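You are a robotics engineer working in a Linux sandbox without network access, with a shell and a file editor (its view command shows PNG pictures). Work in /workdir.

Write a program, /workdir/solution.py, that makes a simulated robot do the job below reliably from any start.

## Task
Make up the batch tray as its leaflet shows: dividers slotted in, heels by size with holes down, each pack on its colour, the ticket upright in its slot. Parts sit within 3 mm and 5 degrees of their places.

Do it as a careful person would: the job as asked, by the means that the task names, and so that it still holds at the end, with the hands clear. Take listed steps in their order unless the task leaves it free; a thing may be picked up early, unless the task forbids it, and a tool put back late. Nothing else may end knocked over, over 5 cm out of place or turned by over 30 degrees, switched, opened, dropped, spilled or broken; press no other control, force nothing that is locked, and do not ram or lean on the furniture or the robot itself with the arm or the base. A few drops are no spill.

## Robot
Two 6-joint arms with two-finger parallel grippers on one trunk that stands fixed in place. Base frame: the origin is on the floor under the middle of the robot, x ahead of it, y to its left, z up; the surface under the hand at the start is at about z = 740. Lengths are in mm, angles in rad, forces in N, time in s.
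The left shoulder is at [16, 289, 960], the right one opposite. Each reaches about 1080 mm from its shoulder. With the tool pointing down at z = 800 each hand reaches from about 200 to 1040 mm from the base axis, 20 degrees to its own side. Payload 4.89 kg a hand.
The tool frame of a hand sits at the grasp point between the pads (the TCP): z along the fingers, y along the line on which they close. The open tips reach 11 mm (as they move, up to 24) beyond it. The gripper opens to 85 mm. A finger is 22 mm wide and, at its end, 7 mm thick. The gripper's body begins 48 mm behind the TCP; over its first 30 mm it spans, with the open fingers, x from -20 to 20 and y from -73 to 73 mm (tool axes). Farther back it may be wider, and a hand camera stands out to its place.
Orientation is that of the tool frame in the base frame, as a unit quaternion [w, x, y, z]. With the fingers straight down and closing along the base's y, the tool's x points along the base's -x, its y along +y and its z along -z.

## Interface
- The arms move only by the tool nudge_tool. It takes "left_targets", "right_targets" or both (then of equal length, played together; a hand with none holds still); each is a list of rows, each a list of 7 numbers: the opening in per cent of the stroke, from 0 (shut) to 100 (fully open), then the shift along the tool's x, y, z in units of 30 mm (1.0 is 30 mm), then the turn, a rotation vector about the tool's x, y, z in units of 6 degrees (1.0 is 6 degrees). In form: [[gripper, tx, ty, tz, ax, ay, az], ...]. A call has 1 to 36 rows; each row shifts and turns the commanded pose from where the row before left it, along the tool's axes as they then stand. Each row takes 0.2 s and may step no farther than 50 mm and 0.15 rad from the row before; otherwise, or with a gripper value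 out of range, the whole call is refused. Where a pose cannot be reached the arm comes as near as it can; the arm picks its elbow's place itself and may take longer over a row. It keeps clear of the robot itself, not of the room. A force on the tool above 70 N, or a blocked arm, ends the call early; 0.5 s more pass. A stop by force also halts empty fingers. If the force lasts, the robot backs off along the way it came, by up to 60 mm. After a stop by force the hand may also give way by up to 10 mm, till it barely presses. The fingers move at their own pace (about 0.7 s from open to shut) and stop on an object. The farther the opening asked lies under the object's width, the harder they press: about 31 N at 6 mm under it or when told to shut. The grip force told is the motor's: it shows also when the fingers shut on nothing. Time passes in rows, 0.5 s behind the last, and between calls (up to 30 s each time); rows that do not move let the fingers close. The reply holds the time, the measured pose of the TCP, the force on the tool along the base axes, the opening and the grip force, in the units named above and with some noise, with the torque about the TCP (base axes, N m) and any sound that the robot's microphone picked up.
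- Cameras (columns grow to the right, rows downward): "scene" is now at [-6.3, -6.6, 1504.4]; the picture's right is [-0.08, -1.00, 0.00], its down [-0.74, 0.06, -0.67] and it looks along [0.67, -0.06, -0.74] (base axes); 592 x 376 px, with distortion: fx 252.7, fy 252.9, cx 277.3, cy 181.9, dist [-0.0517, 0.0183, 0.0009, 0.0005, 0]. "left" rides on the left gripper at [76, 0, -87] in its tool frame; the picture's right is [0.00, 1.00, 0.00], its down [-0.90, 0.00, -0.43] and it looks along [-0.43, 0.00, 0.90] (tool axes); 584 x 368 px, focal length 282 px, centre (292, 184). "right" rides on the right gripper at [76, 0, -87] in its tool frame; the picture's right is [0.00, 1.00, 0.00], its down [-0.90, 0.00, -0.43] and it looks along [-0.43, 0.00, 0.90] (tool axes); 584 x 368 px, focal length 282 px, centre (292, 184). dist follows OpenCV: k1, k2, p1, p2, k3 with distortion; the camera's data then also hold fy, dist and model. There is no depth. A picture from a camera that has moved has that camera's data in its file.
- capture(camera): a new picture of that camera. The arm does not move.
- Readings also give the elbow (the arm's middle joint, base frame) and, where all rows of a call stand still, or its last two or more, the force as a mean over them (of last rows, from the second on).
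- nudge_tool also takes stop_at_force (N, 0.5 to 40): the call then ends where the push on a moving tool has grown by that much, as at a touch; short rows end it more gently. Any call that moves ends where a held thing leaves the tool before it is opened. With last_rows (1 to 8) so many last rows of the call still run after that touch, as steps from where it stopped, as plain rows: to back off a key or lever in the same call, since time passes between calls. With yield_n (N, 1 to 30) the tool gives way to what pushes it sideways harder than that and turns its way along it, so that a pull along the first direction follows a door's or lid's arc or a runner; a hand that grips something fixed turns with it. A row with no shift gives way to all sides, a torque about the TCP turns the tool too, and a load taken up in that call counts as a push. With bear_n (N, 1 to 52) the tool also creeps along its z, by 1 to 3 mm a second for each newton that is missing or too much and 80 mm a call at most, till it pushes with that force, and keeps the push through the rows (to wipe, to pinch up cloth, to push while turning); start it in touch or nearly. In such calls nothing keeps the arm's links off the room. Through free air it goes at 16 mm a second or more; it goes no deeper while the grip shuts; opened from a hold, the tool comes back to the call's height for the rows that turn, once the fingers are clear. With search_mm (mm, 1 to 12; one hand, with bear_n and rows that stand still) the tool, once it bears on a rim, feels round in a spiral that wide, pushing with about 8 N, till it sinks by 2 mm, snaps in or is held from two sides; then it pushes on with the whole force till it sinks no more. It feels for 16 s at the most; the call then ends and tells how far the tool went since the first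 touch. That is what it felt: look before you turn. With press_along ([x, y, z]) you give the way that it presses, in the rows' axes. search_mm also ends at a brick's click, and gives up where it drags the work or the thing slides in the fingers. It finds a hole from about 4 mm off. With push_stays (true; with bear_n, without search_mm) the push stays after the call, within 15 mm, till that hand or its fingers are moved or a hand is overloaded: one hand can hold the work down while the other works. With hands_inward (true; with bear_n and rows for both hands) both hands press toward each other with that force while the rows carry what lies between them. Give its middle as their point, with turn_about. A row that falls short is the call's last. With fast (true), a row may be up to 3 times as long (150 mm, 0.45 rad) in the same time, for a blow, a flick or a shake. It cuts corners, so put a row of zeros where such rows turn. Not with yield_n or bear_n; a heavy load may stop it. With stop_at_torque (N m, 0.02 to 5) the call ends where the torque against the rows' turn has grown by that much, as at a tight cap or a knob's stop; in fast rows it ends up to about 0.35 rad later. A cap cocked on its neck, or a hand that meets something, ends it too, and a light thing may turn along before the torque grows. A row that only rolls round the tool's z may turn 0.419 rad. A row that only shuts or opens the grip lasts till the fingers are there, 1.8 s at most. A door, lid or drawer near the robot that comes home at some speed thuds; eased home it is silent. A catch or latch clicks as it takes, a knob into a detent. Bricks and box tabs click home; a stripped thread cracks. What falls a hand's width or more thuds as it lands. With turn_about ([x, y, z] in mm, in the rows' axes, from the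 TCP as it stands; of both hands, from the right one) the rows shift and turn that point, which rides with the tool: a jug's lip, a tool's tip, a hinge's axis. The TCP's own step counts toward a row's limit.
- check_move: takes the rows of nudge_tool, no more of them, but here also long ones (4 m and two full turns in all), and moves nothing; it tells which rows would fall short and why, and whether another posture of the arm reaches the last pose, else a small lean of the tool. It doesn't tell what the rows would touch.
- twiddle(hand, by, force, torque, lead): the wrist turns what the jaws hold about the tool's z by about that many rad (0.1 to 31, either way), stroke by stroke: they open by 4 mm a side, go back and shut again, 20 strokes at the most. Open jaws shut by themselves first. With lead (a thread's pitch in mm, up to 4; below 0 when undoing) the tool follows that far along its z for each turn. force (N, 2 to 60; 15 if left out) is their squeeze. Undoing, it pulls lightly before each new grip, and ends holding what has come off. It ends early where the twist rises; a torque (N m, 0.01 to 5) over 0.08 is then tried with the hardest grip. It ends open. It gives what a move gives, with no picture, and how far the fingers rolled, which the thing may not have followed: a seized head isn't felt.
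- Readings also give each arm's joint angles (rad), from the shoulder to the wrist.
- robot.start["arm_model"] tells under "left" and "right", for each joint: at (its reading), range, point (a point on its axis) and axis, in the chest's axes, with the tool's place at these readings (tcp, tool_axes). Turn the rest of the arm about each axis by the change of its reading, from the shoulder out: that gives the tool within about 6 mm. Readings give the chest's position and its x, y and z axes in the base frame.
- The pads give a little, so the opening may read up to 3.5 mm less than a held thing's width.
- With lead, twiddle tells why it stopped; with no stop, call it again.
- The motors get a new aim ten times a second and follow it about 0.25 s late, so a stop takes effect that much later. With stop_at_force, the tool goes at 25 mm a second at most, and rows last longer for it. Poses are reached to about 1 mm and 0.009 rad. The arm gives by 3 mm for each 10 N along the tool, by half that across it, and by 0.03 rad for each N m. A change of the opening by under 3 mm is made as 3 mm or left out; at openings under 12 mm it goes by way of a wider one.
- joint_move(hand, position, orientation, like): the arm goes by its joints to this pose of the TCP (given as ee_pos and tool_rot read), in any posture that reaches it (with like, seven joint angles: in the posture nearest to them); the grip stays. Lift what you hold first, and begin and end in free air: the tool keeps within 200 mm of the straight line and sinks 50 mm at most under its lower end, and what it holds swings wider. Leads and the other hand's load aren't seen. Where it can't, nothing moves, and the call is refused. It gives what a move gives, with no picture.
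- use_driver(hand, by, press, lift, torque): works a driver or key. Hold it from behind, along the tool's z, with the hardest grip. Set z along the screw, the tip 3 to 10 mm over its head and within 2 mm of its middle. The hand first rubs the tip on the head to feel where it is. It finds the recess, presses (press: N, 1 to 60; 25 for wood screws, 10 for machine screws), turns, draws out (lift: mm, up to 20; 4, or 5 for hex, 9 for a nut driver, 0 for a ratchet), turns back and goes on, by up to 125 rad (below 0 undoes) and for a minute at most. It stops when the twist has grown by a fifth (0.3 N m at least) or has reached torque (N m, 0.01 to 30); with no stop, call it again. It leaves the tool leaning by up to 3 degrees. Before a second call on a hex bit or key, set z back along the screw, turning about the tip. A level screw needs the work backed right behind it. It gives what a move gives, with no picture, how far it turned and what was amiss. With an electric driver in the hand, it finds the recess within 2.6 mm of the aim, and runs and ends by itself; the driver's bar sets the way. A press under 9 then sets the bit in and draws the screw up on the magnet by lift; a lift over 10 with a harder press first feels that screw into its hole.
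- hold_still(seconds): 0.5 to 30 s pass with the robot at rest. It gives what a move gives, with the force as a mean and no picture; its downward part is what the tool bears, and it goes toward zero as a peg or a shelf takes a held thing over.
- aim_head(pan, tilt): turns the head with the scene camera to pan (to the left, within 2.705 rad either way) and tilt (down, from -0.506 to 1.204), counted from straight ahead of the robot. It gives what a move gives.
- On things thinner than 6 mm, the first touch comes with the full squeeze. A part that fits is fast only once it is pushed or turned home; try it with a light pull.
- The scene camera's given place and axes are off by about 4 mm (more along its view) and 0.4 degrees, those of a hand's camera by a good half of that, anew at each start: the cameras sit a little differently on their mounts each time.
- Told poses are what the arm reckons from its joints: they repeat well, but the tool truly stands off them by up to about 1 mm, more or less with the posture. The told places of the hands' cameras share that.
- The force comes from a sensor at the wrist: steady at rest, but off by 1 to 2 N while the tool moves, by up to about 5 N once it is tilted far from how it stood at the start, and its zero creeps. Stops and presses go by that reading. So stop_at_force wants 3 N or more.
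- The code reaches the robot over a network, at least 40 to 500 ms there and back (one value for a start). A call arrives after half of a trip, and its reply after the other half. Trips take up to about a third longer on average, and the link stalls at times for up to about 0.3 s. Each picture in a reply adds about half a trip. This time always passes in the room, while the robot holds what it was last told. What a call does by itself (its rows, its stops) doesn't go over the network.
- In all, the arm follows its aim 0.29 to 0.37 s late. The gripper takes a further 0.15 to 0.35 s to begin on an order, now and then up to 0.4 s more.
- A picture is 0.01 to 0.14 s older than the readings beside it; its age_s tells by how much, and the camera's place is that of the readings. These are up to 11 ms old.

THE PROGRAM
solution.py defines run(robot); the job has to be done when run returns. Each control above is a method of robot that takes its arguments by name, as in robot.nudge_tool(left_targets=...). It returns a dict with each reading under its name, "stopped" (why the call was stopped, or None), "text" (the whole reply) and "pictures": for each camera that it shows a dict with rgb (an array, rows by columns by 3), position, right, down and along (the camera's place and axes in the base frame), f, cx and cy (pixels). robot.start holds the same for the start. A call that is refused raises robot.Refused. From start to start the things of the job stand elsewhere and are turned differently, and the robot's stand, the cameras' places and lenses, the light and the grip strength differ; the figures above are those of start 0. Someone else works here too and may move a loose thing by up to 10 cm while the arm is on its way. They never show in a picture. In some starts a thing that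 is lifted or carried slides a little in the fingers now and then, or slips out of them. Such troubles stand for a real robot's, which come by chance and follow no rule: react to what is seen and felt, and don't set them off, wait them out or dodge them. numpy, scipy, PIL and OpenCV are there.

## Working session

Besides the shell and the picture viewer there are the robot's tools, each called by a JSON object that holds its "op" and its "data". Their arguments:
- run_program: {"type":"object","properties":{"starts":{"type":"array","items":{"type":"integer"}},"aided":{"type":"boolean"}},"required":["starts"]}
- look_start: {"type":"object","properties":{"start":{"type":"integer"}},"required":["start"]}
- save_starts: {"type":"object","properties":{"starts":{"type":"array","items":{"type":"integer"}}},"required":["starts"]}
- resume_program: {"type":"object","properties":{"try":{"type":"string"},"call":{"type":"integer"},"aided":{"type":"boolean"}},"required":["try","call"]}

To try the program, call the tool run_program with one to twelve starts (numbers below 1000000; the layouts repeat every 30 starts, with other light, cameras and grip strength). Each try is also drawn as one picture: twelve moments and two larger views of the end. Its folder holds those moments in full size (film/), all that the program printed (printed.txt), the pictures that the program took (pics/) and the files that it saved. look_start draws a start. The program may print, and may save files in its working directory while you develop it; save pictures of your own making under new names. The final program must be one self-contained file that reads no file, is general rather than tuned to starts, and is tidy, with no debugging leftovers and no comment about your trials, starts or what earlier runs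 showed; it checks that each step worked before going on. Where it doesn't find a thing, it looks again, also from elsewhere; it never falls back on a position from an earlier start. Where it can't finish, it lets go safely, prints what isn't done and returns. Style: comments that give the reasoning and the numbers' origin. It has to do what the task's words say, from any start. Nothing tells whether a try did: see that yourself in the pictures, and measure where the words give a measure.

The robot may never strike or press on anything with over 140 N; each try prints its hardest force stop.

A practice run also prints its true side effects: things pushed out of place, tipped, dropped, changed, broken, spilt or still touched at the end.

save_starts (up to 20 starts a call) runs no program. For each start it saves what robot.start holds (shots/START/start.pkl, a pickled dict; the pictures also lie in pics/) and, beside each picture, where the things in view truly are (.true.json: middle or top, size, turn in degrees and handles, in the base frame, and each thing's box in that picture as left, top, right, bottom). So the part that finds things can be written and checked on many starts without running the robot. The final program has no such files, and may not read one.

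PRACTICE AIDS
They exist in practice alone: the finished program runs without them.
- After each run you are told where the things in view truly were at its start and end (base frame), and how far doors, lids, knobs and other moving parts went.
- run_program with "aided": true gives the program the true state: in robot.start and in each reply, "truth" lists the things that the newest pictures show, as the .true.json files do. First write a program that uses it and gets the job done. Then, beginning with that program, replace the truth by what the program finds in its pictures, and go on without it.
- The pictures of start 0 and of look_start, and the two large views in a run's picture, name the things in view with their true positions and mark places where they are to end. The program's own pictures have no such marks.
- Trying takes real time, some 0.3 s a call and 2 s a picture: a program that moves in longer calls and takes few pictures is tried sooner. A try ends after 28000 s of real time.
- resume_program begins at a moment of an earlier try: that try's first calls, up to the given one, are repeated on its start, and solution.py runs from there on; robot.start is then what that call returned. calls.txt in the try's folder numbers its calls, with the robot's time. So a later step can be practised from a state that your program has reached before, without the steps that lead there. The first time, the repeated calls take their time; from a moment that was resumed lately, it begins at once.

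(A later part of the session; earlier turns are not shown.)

{"op": "run_program", "data": {"starts": [1010,1011,1012,1013,1014,1015,1016,1017,1018,1019]}}

```text
start 1010: the program ran to its end; ended at 663 s after 317 calls; force stops 0; side effects: none; picture: runs/048_start1010/film.png
truly, at the start (base frame, mm): wooden batch tray middle [585.0, 12.0, 754.0], turned -90.0 degrees; small bare heel middle [475.0, -489.0, 748.0], turned 168.0 degrees; small bare heel middle [655.0, 384.0, 748.0], turned -177.0 degrees; banded pack of grey covers middle [532.0, -333.0, 751.0], turned -63.0 degrees; medium bare heel middle [469.0, 415.0, 749.0], turned -154.0 degrees; medium bare heel middle [712.0, -410.0, 749.0], turned -74.0 degrees; banded pack of white covers middle [799.0, -291.0, 751.0], turned 176.0 degrees; large bare heel middle [820.0, -400.0, 751.0], turned -139.0 degrees; large bare heel middle [570.0, 476.0, 751.0], turned -86.0 degrees; banded pack of red covers middle [650.0, -255.0, 751.0], turned 104.0 degrees; long divider middle [579.0, 321.0, 757.0], turned -5.0 degrees; short divider middle [574.0, 261.0, 757.0], turned -5.0 degrees; long divider middle [577.0, 291.0, 757.0], turned -5.0 degrees; short divider middle [571.0, 231.0, 757.0], turned -5.0 degrees; yellow batch ticket middle [794.0, 150.0, 775.0], turned -56.0 degrees; divider rack middle [575.0, 276.0, 747.0], turned -95.0 degrees
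truly, at the end (base frame, mm): wooden batch tray middle [582.0, 15.0, 754.0], turned -90.0 degrees; small bare heel middle [498.0, 52.0, 754.0], turned -90.0 degrees; small bare heel middle [497.0, 134.0, 754.0], turned -89.0 degrees; banded pack of grey covers middle [498.0, -67.0, 757.0], turned -89.0 degrees; medium bare heel middle [574.0, 134.0, 756.0], turned -92.0 degrees; medium bare heel middle [575.0, 51.0, 756.0], turned -89.0 degrees; banded pack of white covers middle [577.0, -66.0, 757.0], turned -89.0 degrees; large bare heel middle [654.0, 54.0, 757.0], turned -89.0 degrees; large bare heel middle [653.0, 135.0, 757.0], turned -89.0 degrees; banded pack of red covers middle [654.0, -65.0, 757.0], turned -90.0 degrees; long divider middle [615.0, 16.0, 757.0], turned -90.0 degrees; short divider middle [575.0, 94.0, 757.0], turned 0.0 degrees; long divider middle [537.0, 15.0, 757.0], turned -90.0 degrees; short divider middle [575.0, 11.0, 757.0], turned 1.0 degrees; yellow batch ticket middle [708.0, -66.0, 779.0], turned -90.0 degrees; address label middle [653.0, 535.0, 815.0], turned -90.0 degrees
Trying again, as the fingers did not get hold of the small heel.
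The tray is made up, and every part was seen in its place.

start 1011: the program ran to its end; ended at 709 s after 348 calls; force stops 0; side effects: none; picture: runs/048_start1011/film.png
truly, at the start (base frame, mm): wooden batch tray middle [777.0, 115.0, 754.0], turned -90.0 degrees; small bare heel middle [670.0, -368.0, 748.0], turned -94.0 degrees; small bare heel middle [884.0, 485.0, 748.0], turned -121.0 degrees; banded pack of grey covers middle [697.0, -191.0, 751.0], turned -99.0 degrees; medium bare heel middle [666.0, 516.0, 749.0], turned 136.0 degrees; medium bare heel middle [811.0, -333.0, 749.0], turned -165.0 degrees; banded pack of white covers middle [964.0, -221.0, 751.0], turned 27.0 degrees; large bare heel middle [990.0, -328.0, 751.0], turned 40.0 degrees; large bare heel middle [776.0, 462.0, 751.0], turned 41.0 degrees; banded pack of red covers middle [821.0, -191.0, 751.0], turned -99.0 degrees; long divider middle [805.0, 400.0, 757.0], turned 0.0 degrees; short divider middle [805.0, 340.0, 757.0], turned 0.0 degrees; long divider middle [805.0, 370.0, 757.0], turned 0.0 degrees; short divider middle [805.0, 310.0, 757.0], turned 0.0 degrees; yellow batch ticket middle [951.0, 156.0, 775.0], turned -87.0 degrees; divider rack middle [805.0, 355.0, 747.0], turned -90.0 degrees
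truly, at the end (base frame, mm): wooden batch tray middle [776.0, 117.0, 754.0], turned -89.0 degrees; small bare heel middle [691.0, 152.0, 754.0], turned -89.0 degrees; small bare heel middle [690.0, 234.0, 754.0], turned -89.0 degrees; banded pack of grey covers middle [692.0, 34.0, 757.0], turned -90.0 degrees; medium bare heel middle [767.0, 236.0, 756.0], turned -92.0 degrees; medium bare heel middle [768.0, 154.0, 756.0], turned -89.0 degrees; banded pack of white covers middle [770.0, 35.0, 757.0], turned -90.0 degrees; large bare heel middle [847.0, 155.0, 757.0], turned -90.0 degrees; large bare heel middle [846.0, 235.0, 757.0], turned -91.0 degrees; banded pack of red covers middle [849.0, 34.0, 757.0], turned -90.0 degrees; long divider middle [808.0, 117.0, 757.0], turned -89.0 degrees; short divider middle [768.0, 194.0, 757.0], turned 1.0 degrees; long divider middle [731.0, 116.0, 757.0], turned -89.0 degrees; short divider middle [769.0, 113.0, 757.0], turned 1.0 degrees; yellow batch ticket middle [902.0, 36.0, 779.0], turned -89.0 degrees; star nut middle [663.0, -600.0, 749.0], turned -90.0 degrees
Trying again, as the part has left the fingers.
Trying again, as the fingers did not get hold of the small heel.
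The tray is made up, and every part was seen in its place.

start 1012: the program ran to its end; ended at 736 s after 356 calls; force stops 0; side effects: none; picture: runs/048_start1012/film.png
truly, at the start (base frame, mm): wooden batch tray middle [792.0, 47.0, 754.0], turned -88.0 degrees; small bare heel middle [699.0, -421.0, 748.0], turned 103.0 degrees; small bare heel middle [1066.0, 359.0, 748.0], turned 143.0 degrees; banded pack of grey covers middle [687.0, -223.0, 751.0], turned -66.0 degrees; medium bare heel middle [669.0, 476.0, 749.0], turned -168.0 degrees; medium bare heel middle [768.0, -403.0, 749.0], turned 93.0 degrees; banded pack of white covers middle [953.0, -184.0, 751.0], turned -12.0 degrees; large bare heel middle [978.0, -306.0, 751.0], turned -128.0 degrees; large bare heel middle [875.0, 434.0, 751.0], turned 52.0 degrees; banded pack of red covers middle [810.0, -226.0, 751.0], turned -101.0 degrees; long divider middle [799.0, 345.0, 757.0], turned 1.0 degrees; short divider middle [800.0, 285.0, 757.0], turned 1.0 degrees; long divider middle [799.0, 315.0, 757.0], turned 1.0 degrees; short divider middle [801.0, 255.0, 757.0], turned 1.0 degrees; yellow batch ticket middle [995.0, 68.0, 775.0], turned -100.0 degrees; divider rack middle [800.0, 300.0, 747.0], turned -89.0 degrees
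truly, at the end (base frame, mm): wooden batch tray middle [791.0, 48.0, 754.0], turned -88.0 degrees; small bare heel middle [704.0, 82.0, 754.0], turned -88.0 degrees; small bare heel middle [702.0, 165.0, 754.0], turned -88.0 degrees; banded pack of grey covers middle [708.0, -38.0, 757.0], turned -88.0 degrees; medium bare heel middle [779.0, 165.0, 756.0], turned -88.0 degrees; medium bare heel middle [782.0, 85.0, 756.0], turned -86.0 degrees; banded pack of white covers middle [788.0, -34.0, 757.0], turned -88.0 degrees; large bare heel middle [861.0, 87.0, 757.0], turned -87.0 degrees; large bare heel middle [858.0, 168.0, 757.0], turned -88.0 degrees; banded pack of red covers middle [864.0, -30.0, 757.0], turned -88.0 degrees; long divider middle [823.0, 49.0, 757.0], turned -88.0 degrees; short divider middle [781.0, 126.0, 757.0], turned 2.0 degrees; long divider middle [745.0, 46.0, 757.0], turned -88.0 degrees; short divider middle [784.0, 44.0, 757.0], turned 2.0 degrees; yellow batch ticket middle [919.0, -29.0, 779.0], turned -88.0 degrees; star nut middle [663.0, -650.0, 749.0], turned -90.0 degrees
The tray is made up, and every part was seen in its place.

start 1013: the program ran to its end; ended at 590 s after 265 calls; force stops 0; side effects: none; picture: runs/048_start1013/film.png
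truly, at the start (base frame, mm): wooden batch tray middle [608.0, 38.0, 754.0], turned -92.0 degrees; small bare heel middle [518.0, -322.0, 748.0], turned 54.0 degrees; small bare heel middle [741.0, 425.0, 748.0], turned -78.0 degrees; banded pack of grey covers middle [523.0, -210.0, 751.0], turned -19.0 degrees; medium bare heel middle [569.0, 517.0, 749.0], turned -93.0 degrees; medium bare heel middle [692.0, -413.0, 749.0], turned 155.0 degrees; banded pack of white covers middle [762.0, -220.0, 751.0], turned 179.0 degrees; large bare heel middle [806.0, -362.0, 751.0], turned -180.0 degrees; large bare heel middle [645.0, 425.0, 751.0], turned -75.0 degrees; banded pack of red covers middle [643.0, -259.0, 751.0], turned -84.0 degrees; long divider middle [646.0, 353.0, 757.0], turned 5.0 degrees; short divider middle [651.0, 293.0, 757.0], turned 5.0 degrees; long divider middle [648.0, 323.0, 757.0], turned 5.0 degrees; short divider middle [654.0, 263.0, 757.0], turned 5.0 degrees; yellow batch ticket middle [819.0, 78.0, 775.0], turned -94.0 degrees; divider rack middle [650.0, 308.0, 747.0], turned -85.0 degrees
truly, at the end (base frame, mm): wooden batch tray middle [610.0, 38.0, 754.0], turned -92.0 degrees; small bare heel middle [527.0, 78.0, 754.0], turned -92.0 degrees; small bare heel middle [529.0, 159.0, 754.0], turned -92.0 degrees; banded pack of grey covers middle [520.0, -41.0, 757.0], turned -92.0 degrees; medium bare heel middle [607.0, 157.0, 756.0], turned -91.0 degrees; medium bare heel middle [603.0, 75.0, 756.0], turned -92.0 degrees; banded pack of white covers middle [600.0, -43.0, 757.0], turned -92.0 degrees; large bare heel middle [681.0, 72.0, 757.0], turned -90.0 degrees; large bare heel middle [683.0, 156.0, 757.0], turned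 -91.0 degrees; banded pack of red covers middle [677.0, -47.0, 757.0], turned -92.0 degrees; long divider middle [642.0, 37.0, 757.0], turned -92.0 degrees; short divider middle [605.0, 116.0, 757.0], turned -2.0 degrees; long divider middle [563.0, 40.0, 757.0], turned -92.0 degrees; short divider middle [602.0, 35.0, 757.0], turned -2.0 degrees; yellow batch ticket middle [732.0, -47.0, 779.0], turned -92.0 degrees; star nut middle [513.0, -650.0, 749.0], turned -90.0 degrees
The tray is made up, and every part was seen in its place.

start 1014: the program ran to its end; ended at 680 s after 340 calls; force stops 0; side effects: none; picture: runs/048_start1014/film.png
truly, at the start (base frame, mm): wooden batch tray middle [760.0, 48.0, 754.0], turned 100.0 degrees; small bare heel middle [725.0, -421.0, 748.0], turned 123.0 degrees; small bare heel middle [843.0, 404.0, 748.0], turned -24.0 degrees; banded pack of grey covers middle [684.0, -273.0, 751.0], turned 122.0 degrees; medium bare heel middle [740.0, 560.0, 749.0], turned 59.0 degrees; medium bare heel middle [808.0, -427.0, 749.0], turned 157.0 degrees; banded pack of white covers middle [939.0, -273.0, 751.0], turned -130.0 degrees; large bare heel middle [940.0, -399.0, 751.0], turned -59.0 degrees; large bare heel middle [766.0, 462.0, 751.0], turned 7.0 degrees; banded pack of red covers middle [801.0, -243.0, 751.0], turned -74.0 degrees; long divider middle [805.0, 350.0, 757.0], turned 0.0 degrees; short divider middle [805.0, 290.0, 757.0], turned 0.0 degrees; long divider middle [805.0, 320.0, 757.0], turned 0.0 degrees; short divider middle [805.0, 260.0, 757.0], turned 0.0 degrees; yellow batch ticket middle [989.0, 202.0, 775.0], turned -90.0 degrees; feed plate middle [760.0, -510.0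, 761.0], turned 0.0 degrees
truly, at the end (base frame, mm): wooden batch tray middle [758.0, 47.0, 754.0], turned 100.0 degrees; small bare heel middle [862.0, -57.0, 754.0], turned 99.0 degrees; small bare heel middle [848.0, 25.0, 754.0], turned 100.0 degrees; banded pack of grey covers middle [827.0, 144.0, 757.0], turned 100.0 degrees; medium bare heel middle [771.0, 13.0, 756.0], turned 99.0 degrees; medium bare heel middle [785.0, -69.0, 756.0], turned 100.0 degrees; banded pack of white covers middle [751.0, 130.0, 757.0], turned 98.0 degrees; large bare heel middle [708.0, -81.0, 757.0], turned 99.0 degrees; large bare heel middle [694.0, 0.0, 757.0], turned 100.0 degrees; banded pack of red covers middle [675.0, 119.0, 757.0], turned 97.0 degrees; long divider middle [727.0, 42.0, 757.0], turned 99.0 degrees; short divider middle [778.0, -28.0, 757.0], turned 10.0 degrees; long divider middle [804.0, 55.0, 757.0], turned 100.0 degrees; short divider middle [764.0, 53.0, 757.0], turned 10.0 degrees; yellow batch ticket middle [622.0, 108.0, 779.0], turned -80.0 degrees; star nut middle [663.0, -650.0, 749.0], turned -90.0 degrees
The long divider did not go in.
The tray is made up, and every part was seen in its place.

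start 1015: the program ran to its end; ended at 558 s after 266 calls; force stops 0; side effects: none; picture: runs/048_start1015/film.png
truly, at the start (base frame, mm): wooden batch tray middle [737.0, -93.0, 754.0], turned -85.0 degrees; small bare heel middle [612.0, -527.0, 748.0], turned 122.0 degrees; small bare heel middle [984.0, 236.0, 748.0], turned -15.0 degrees; banded pack of grey covers middle [634.0, -359.0, 751.0], turned -103.0 degrees; medium bare heel middle [633.0, 287.0, 749.0], turned 100.0 degrees; medium bare heel middle [735.0, -529.0, 749.0], turned -49.0 degrees; banded pack of white covers middle [900.0, -384.0, 751.0], turned -169.0 degrees; large bare heel middle [837.0, -552.0, 751.0], turned 43.0 degrees; large bare heel middle [756.0, 315.0, 751.0], turned -80.0 degrees; banded pack of red covers middle [752.0, -401.0, 751.0], turned -109.0 degrees; long divider middle [775.0, 204.0, 757.0], turned 1.0 degrees; short divider middle [776.0, 144.0, 757.0], turned 1.0 degrees; long divider middle [775.0, 174.0, 757.0], turned 1.0 degrees; short divider middle [776.0, 114.0, 757.0], turned 1.0 degrees; yellow batch ticket middle [921.0, -83.0, 775.0], turned -96.0 degrees; divider rack middle [776.0, 159.0, 747.0], turned -89.0 degrees
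truly, at the end (base frame, mm): wooden batch tray middle [735.0, -92.0, 754.0], turned -85.0 degrees; small bare heel middle [646.0, -62.0, 754.0], turned -85.0 degrees; small bare heel middle [641.0, 20.0, 754.0], turned -85.0 degrees; banded pack of grey covers middle [655.0, -180.0, 757.0], turned -85.0 degrees; medium bare heel middle [719.0, 25.0, 756.0], turned -87.0 degrees; medium bare heel middle [725.0, -56.0, 756.0], turned -85.0 degrees; banded pack of white covers middle [734.0, -175.0, 757.0], turned -87.0 degrees; large bare heel middle [797.0, 32.0, 757.0], turned -84.0 degrees; large bare heel middle [803.0, -49.0, 757.0], turned -84.0 degrees; banded pack of red covers middle [812.0, -169.0, 757.0], turned -87.0 degrees; long divider middle [766.0, -90.0, 757.0], turned -85.0 degrees; short divider middle [722.0, -15.0, 757.0], turned 5.0 degrees; long divider middle [689.0, -96.0, 757.0], turned -85.0 degrees; short divider middle [728.0, -97.0, 757.0], turned 5.0 degrees; yellow batch ticket middle [865.0, -164.0, 779.0], turned -85.0 degrees
The tray is made up, and every part was seen in its place.

start 1016: the program ran to its end; ended at 654 s after 305 calls; force stops 0; side effects: none; picture: runs/048_start1016/film.png
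truly, at the start (base frame, mm): wooden batch tray middle [689.0, 106.0, 754.0], turned 91.0 degrees; small bare heel middle [559.0, -377.0, 748.0], turned -145.0 degrees; small bare heel middle [865.0, 482.0, 748.0], turned 157.0 degrees; banded pack of grey covers middle [582.0, -247.0, 751.0], turned -109.0 degrees; medium bare heel middle [570.0, 346.0, 749.0], turned 41.0 degrees; medium bare heel middle [741.0, -337.0, 749.0], turned 174.0 degrees; banded pack of white covers middle [897.0, -176.0, 751.0], turned -106.0 degrees; large bare heel middle [828.0, -331.0, 751.0], turned -112.0 degrees; large bare heel middle [694.0, 517.0, 751.0], turned 92.0 degrees; banded pack of red covers middle [726.0, -167.0, 751.0], turned -88.0 degrees; long divider middle [780.0, 415.0, 757.0], turned 6.0 degrees; short divider middle [786.0, 356.0, 757.0], turned 6.0 degrees; long divider middle [783.0, 385.0, 757.0], turned 6.0 degrees; short divider middle [789.0, 326.0, 757.0], turned 6.0 degrees; yellow batch ticket middle [894.0, 218.0, 775.0], turned -81.0 degrees; feed plate middle [660.0, -460.0, 761.0], turned 0.0 degrees
truly, at the end (base frame, mm): wooden batch tray middle [690.0, 107.0, 754.0], turned 91.0 degrees; small bare heel middle [779.0, -10.0, 754.0], turned 91.0 degrees; small bare heel middle [775.0, 72.0, 754.0], turned 91.0 degrees; banded pack of grey covers middle [774.0, 192.0, 757.0], turned 90.0 degrees; medium bare heel middle [699.0, 70.0, 756.0], turned 94.0 degrees; medium bare heel middle [701.0, -11.0, 756.0], turned 92.0 degrees; banded pack of white covers middle [695.0, 188.0, 757.0], turned 92.0 degrees; large bare heel middle [622.0, -13.0, 757.0], turned 92.0 degrees; large bare heel middle [621.0, 68.0, 757.0], turned 91.0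 degrees; banded pack of red covers middle [618.0, 188.0, 757.0], turned 91.0 degrees; long divider middle [658.0, 107.0, 757.0], turned 91.0 degrees; short divider middle [699.0, 30.0, 757.0], turned 1.0 degrees; long divider middle [736.0, 108.0, 757.0], turned 91.0 degrees; short divider middle [697.0, 112.0, 757.0], turned 1.0 degrees; yellow batch ticket middle [564.0, 187.0, 779.0], turned -89.0 degrees; star nut middle [563.0, -600.0, 749.0], turned -90.0 degrees
Trying again, as the part has left the fingers.
The ticket did not go in.
The tray is made up, and every part was seen in its place.

start 1017: the program ran to its end; ended at 634 s after 287 calls; force stops 0; side effects: none; picture: runs/048_start1017/film.png
truly, at the start (base frame, mm): wooden batch tray middle [655.0, -13.0, 754.0], turned -92.0 degrees; small bare heel middle [521.0, -457.0, 748.0], turned 5.0 degrees; small bare heel middle [862.0, 388.0, 748.0], turned -31.0 degrees; banded pack of grey covers middle [498.0, -303.0, 751.0], turned -31.0 degrees; medium bare heel middle [628.0, 470.0, 749.0], turned -85.0 degrees; medium bare heel middle [659.0, -472.0, 749.0], turned 170.0 degrees; banded pack of white covers middle [788.0, -269.0, 751.0], turned 142.0 degrees; large bare heel middle [905.0, -344.0, 751.0], turned -91.0 degrees; large bare heel middle [654.0, 383.0, 751.0], turned 19.0 degrees; banded pack of red covers middle [657.0, -332.0, 751.0], turned -75.0 degrees; long divider middle [654.0, 310.0, 757.0], turned -2.0 degrees; short divider middle [652.0, 250.0, 757.0], turned -2.0 degrees; long divider middle [653.0, 280.0, 757.0], turned -2.0 degrees; short divider middle [651.0, 220.0, 757.0], turned -2.0 degrees; yellow batch ticket middle [860.0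, -16.0, 775.0], turned -100.0 degrees; divider rack middle [652.0, 265.0, 747.0], turned -92.0 degrees
truly, at the end (base frame, mm): wooden batch tray middle [654.0, -12.0, 754.0], turned -92.0 degrees; small bare heel middle [570.0, 28.0, 754.0], turned -92.0 degrees; small bare heel middle [573.0, 110.0, 754.0], turned -91.0 degrees; banded pack of grey covers middle [566.0, -92.0, 757.0], turned -91.0 degrees; medium bare heel middle [650.0, 109.0, 756.0], turned -89.0 degrees; medium bare heel middle [648.0, 25.0, 756.0], turned -91.0 degrees; banded pack of white covers middle [644.0, -94.0, 757.0], turned -92.0 degrees; large bare heel middle [726.0, 22.0, 757.0], turned -92.0 degrees; large bare heel middle [728.0, 105.0, 757.0], turned -90.0 degrees; banded pack of red covers middle [722.0, -95.0, 757.0], turned -92.0 degrees; long divider middle [686.0, -13.0, 757.0], turned -92.0 degrees; short divider middle [649.0, 66.0, 757.0], turned -2.0 degrees; long divider middle [608.0, -11.0, 757.0], turned -92.0 degrees; short divider middle [647.0, -16.0, 757.0], turned -2.0 degrees; yellow batch ticket middle [776.0, -97.0, 779.0], turned -92.0 degrees; address label middle [703.0, 535.0, 815.0], turned -90.0 degrees
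The tray is made up, and every part was seen in its place.

start 1018: the program ran to its end; ended at 640 s after 299 calls; force stops 0; side effects: none; picture: runs/048_start1018/film.png
truly, at the start (base frame, mm): wooden batch tray middle [726.0, -103.0, 754.0], turned -92.0 degrees; small bare heel middle [612.0, -478.0, 748.0], turned -90.0 degrees; small bare heel middle [972.0, 285.0, 748.0], turned 9.0 degrees; banded pack of grey covers middle [617.0, -359.0, 751.0], turned -92.0 degrees; medium bare heel middle [702.0, 260.0, 749.0], turned -8.0 degrees; medium bare heel middle [725.0, -548.0, 749.0], turned -17.0 degrees; banded pack of white covers middle [1014.0, -340.0, 751.0], turned 135.0 degrees; large bare heel middle [834.0, -521.0, 751.0], turned -89.0 degrees; large bare heel middle [694.0, 342.0, 751.0], turned -20.0 degrees; banded pack of red covers middle [805.0, -385.0, 751.0], turned -40.0 degrees; long divider middle [796.0, 192.0, 757.0], turned 3.0 degrees; short divider middle [799.0, 133.0, 757.0], turned 3.0 degrees; long divider middle [798.0, 162.0, 757.0], turned 3.0 degrees; short divider middle [801.0, 103.0, 757.0], turned 3.0 degrees; yellow batch ticket middle [920.0, 37.0, 775.0], turned -106.0 degrees; divider rack middle [799.0, 147.0, 747.0], turned -87.0 degrees
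truly, at the end (base frame, mm): wooden batch tray middle [725.0, -103.0, 754.0], turned -92.0 degrees; small bare heel middle [642.0, -62.0, 754.0], turned -92.0 degrees; small bare heel middle [646.0, 20.0, 754.0], turned -92.0 degrees; banded pack of grey covers middle [636.0, -181.0, 757.0], turned -92.0 degrees; medium bare heel middle [723.0, 16.0, 756.0], turned -90.0 degrees; medium bare heel middle [718.0, -66.0, 756.0], turned -91.0 degrees; banded pack of white covers middle [715.0, -185.0, 757.0], turned -92.0 degrees; large bare heel middle [798.0, -69.0, 757.0], turned -93.0 degrees; large bare heel middle [801.0, 14.0, 757.0], turned -92.0 degrees; banded pack of red covers middle [792.0, -187.0, 757.0], turned -93.0 degrees; long divider middle [757.0, -104.0, 757.0], turned -92.0 degrees; short divider middle [721.0, -25.0, 757.0], turned -2.0 degrees; long divider middle [679.0, -101.0, 757.0], turned -92.0 degrees; short divider middle [718.0, -106.0, 757.0], turned -2.0 degrees; yellow batch ticket middle [847.0, -189.0, 779.0], turned -92.0 degrees
The tray is made up, and every part was seen in its place.

start 1019: the program ran to its end; ended at 602 s after 291 calls; force stops 0; side effects: none; picture: runs/048_start1019/film.png
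truly, at the start (base frame, mm): wooden batch tray middle [657.0, 52.0, 754.0], turned -92.0 degrees; small bare heel middle [549.0, -416.0, 748.0], turned -179.0 degrees; small bare heel middle [787.0, 417.0, 748.0], turned -170.0 degrees; banded pack of grey covers middle [545.0, -256.0, 751.0], turned 141.0 degrees; medium bare heel middle [594.0, 477.0, 749.0], turned 25.0 degrees; medium bare heel middle [855.0, -386.0, 749.0], turned 146.0 degrees; banded pack of white covers middle [864.0, -244.0, 751.0], turned -84.0 degrees; large bare heel middle [760.0, -278.0, 751.0], turned -78.0 degrees; large bare heel middle [703.0, 462.0, 751.0], turned 88.0 degrees; banded pack of red covers middle [661.0, -259.0, 751.0], turned -81.0 degrees; long divider middle [639.0, 358.0, 757.0], turned 1.0 degrees; short divider middle [640.0, 298.0, 757.0], turned 1.0 degrees; long divider middle [639.0, 328.0, 757.0], turned 1.0 degrees; short divider middle [640.0, 268.0, 757.0], turned 1.0 degrees; yellow batch ticket middle [860.0, 89.0, 775.0], turned -106.0 degrees; divider rack middle [640.0, 313.0, 747.0], turned -89.0 degrees
truly, at the end (base frame, mm): wooden batch tray middle [656.0, 54.0, 754.0], turned -92.0 degrees; small bare heel middle [573.0, 93.0, 754.0], turned -92.0 degrees; small bare heel middle [575.0, 174.0, 754.0], turned -92.0 degrees; banded pack of grey covers middle [568.0, -24.0, 757.0], turned -92.0 degrees; medium bare heel middle [653.0, 174.0, 756.0], turned -90.0 degrees; medium bare heel middle [650.0, 93.0, 756.0], turned -92.0 degrees; banded pack of white covers middle [648.0, -28.0, 757.0], turned -89.0 degrees; large bare heel middle [729.0, 89.0, 757.0], turned -91.0 degrees; large bare heel middle [731.0, 172.0, 757.0], turned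 -91.0 degrees; banded pack of red covers middle [726.0, -29.0, 757.0], turned -93.0 degrees; long divider middle [688.0, 53.0, 757.0], turned -92.0 degrees; short divider middle [651.0, 133.0, 757.0], turned -2.0 degrees; long divider middle [610.0, 56.0, 757.0], turned -92.0 degrees; short divider middle [649.0, 50.0, 757.0], turned -2.0 degrees; yellow batch ticket middle [779.0, -31.0, 779.0], turned -92.0 degrees; star nut middle [513.0, -650.0, 749.0], turned -90.0 degrees
The long divider did not go in.
The tray is made up, and every part was seen in its place.
```

```bash
cd /workdir && cat > dev/r048.txt <<'E'
1010 582 15 -90, 498 52 -90, 497 134 -89, 498 -67 -89, 574 134 -92, 575 51 -89, 577 -66 -89, 654 54 -89, 653 135 -89, 654 -65 -90, 615 16 -90, 575 94 0, 537 15 -90, 575 11 1, 708 -66 -90
1011 776 117 -89, 691 152 -89, 690 234 -89, 692 34 -90, 767 236 -92, 768 154 -89, 770 35 -90, 847 155 -90, 846 235 -91, 849 34 -90, 808 117 -89, 768 194 1, 731 116 -89, 769 113 1, 902 36 -89
1012 791 48 -88, 704 82 -88, 702 165 -88, 708 -38 -88, 779 165 -88, 782 85 -86, 788 -34 -88, 861 87 -87, 858 168 -88, 864 -30 -88, 823 49 -88, 781 126 2, 745 46 -88, 784 44 2, 919 -29 -88
1013 610 38 -92, 527 78 -92, 529 159 -92, 520 -41 -92, 607 157 -91, 603 75 -92, 600 -43 -92, 681 72 -90, 683 156 -91, 677 -47 -92, 642 37 -92, 605 116 -2, 563 40 -92, 602 35 -2, 732 -47 -92
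1014 758 47 100, 862 -57 99, 848 25 100, 827 144 100, 771 13 99, 785 -69 100, 751 130 98, 708 -81 99, 694 0 100, 675 119 97, 727 42 99, 778 -28 10, 804 55 100, 764 53 10, 622 108 -80
1015 735 -92 -85, 646 -62 -85, 641 20 -85, 655 -180 -85, 719 25 -87, 725 -56 -85, 734 -175 -87, 797 32 -84, 803 -49 -84, 812 -169 -87, 766 -90 -85, 722 -15 5, 689 -96 -85, 728 -97 5, 865 -164 -85
1016 690 107 91, 779 -10 91, 775 72 91, 774 192 90, 699 70 94, 701 -11 92, 695 188 92, 622 -13 92, 621 68 91, 618 188 91, 658 107 91, 699 30 1, 736 108 91, 697 112 1, 564 187 -89
1017 654 -12 -92, 570 28 -92, 573 110 -91, 566 -92 -91, 650 109 -89, 648 25 -91, 644 -94 -92, 726 22 -92, 728 105 -90, 722 -95 -92, 686 -13 -92, 649 66 -2, 608 -11 -92, 647 -16 -2, 776 -97 -92
1018 725 -103 -92, 642 -62 -92, 646 20 -92, 636 -181 -92, 723 16 -90, 718 -66 -91, 715 -185 -92, 798 -69 -93, 801 14 -92, 792 -187 -93, 757 -104 -92, 721 -25 -2, 679 -101 -92, 718 -106 -2, 847 -189 -92
1019 656 54 -92, 573 93 -92, 575 174 -92, 568 -24 -92, 653 174 -90, 650 93 -92, 648 -28 -89, 729 89 -91, 731 172 -91, 726 -29 -93, 688 53 -92, 651 133 -2, 610 56 -92, 649 50 -2, 779 -31 -92
E
python3 dev/score.py dev/r048.txt | head -10; python3 - <<'E'
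import glob,cv2,numpy as np
ims=[]
for s in (1011,1014,1016,1019):
    f=sorted(glob.glob(f'/workdir/runs/048_start{s}/pics/*.png'))[-2]
    im=cv2.resize(cv2.imread(f),None,fx=1.3,fy=1.3,interpolation=cv2.INTER_CUBIC); cv2.putText(im,str(s),(3,16),0,.6,(0,255,0),1); ims.append(im)
cv2.imwrite('/tmp/a.png',np.vstack([np.hstack(ims[:2]),np.hstack(ims[2:])]))
E
grep -n -i 'left the\|thud\|sound\|heard' runs/048_start101[16]/calls.txt | cut -c1-260 | head; sed -n 1,4p runs/048_start1016/calls.txt | cut -c1-200
```

```text
1010 | yaw+0.00: worst 2.2 mm (red) 2.0 deg | yaw+0.40: worst 2.0 mm (l) 2.4 deg [1.4 1.  0.7 0.2 1.  1.8 2.  1.  1.6 1.3 1.2 1.  0.1 0.4]
1011 | yaw+0.00: worst 2.5 mm (l) 3.0 deg | yaw-0.35: worst 2.1 mm (red) 2.7 deg [1.1 1.1 0.1 0.7 0.6 0.1 0.5 1.8 2.1 0.4 0.9 1.1 0.1 0.4]
1012 | yaw+0.00: worst 1.9 mm (m) 2.0 deg | yaw+0.05: worst 1.8 mm (m) 1.9 deg [0.7 1.1 1.4 1.8 0.7 1.1 0.6 1.5 1.7 0.1 0.4 0.4 0.3 0.5]
1013 | yaw+0.00: worst 2.6 mm (l) 2.0 deg | yaw+0.15: worst 2.4 mm (grey) 1.8 deg [0.8 0.7 2.4 0.2 1.2 0.8 1.3 2.3 1.5 0.  0.6 1.1 1.2 1. ]
1014 | yaw+0.00: worst 3.8 mm (red) 3.0 deg | yaw-0.50: worst 2.9 mm (red) 2.5 deg [0.8 0.5 2.5 1.3 0.5 1.  1.2 1.2 2.9 0.6 0.8 0.8 0.9 1.1]
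1015 | yaw+0.00: worst 2.7 mm (grey) 2.0 deg | yaw-0.50: worst 1.7 mm (grey) 1.5 deg [1.4 0.1 1.7 1.1 0.4 0.8 0.6 0.6 0.9 1.  0.2 0.4 0.6 1.1]
1016 | yaw+0.00: worst 2.1 mm (m) 3.0 deg | yaw+0.35: worst 1.4 mm (m) 2.7 deg [1.2 0.8 1.4 1.1 1.4 1.1 0.7 1.2 1.1 0.8 0.8 0.1 0.8 1.3]
1017 | yaw+0.00: worst 2.2 mm (m) 3.0 deg | yaw+0.30: worst 1.9 mm (m) 2.7 deg [0.5 0.7 0.8 1.9 0.2 0.6 0.9 0.5 1.2 0.1 0.4 0.4 0.2 0.8]
1018 | yaw+0.00: worst 2.1 mm (s) 2.0 deg | yaw-0.35: worst 1.5 mm (m) 2.3 deg [0.7 1.2 0.8 0.2 1.5 0.5 0.5 1.  1.  0.3 0.3 0.1 0.7 1.2]
1019 | yaw+0.00: worst 2.4 mm (red) 3.0 deg | yaw+0.40: worst 1.8 mm (m) 2.6 deg [1.  1.5 1.8 1.1 1.8 1.3 1.  1.2 1.6 0.1 0.9 0.7 0.2 0.6]
1 2.8 s nudge_tool
2 2.9 s capture
3 3.1 s capture
4 6.8 s nudge_tool
```

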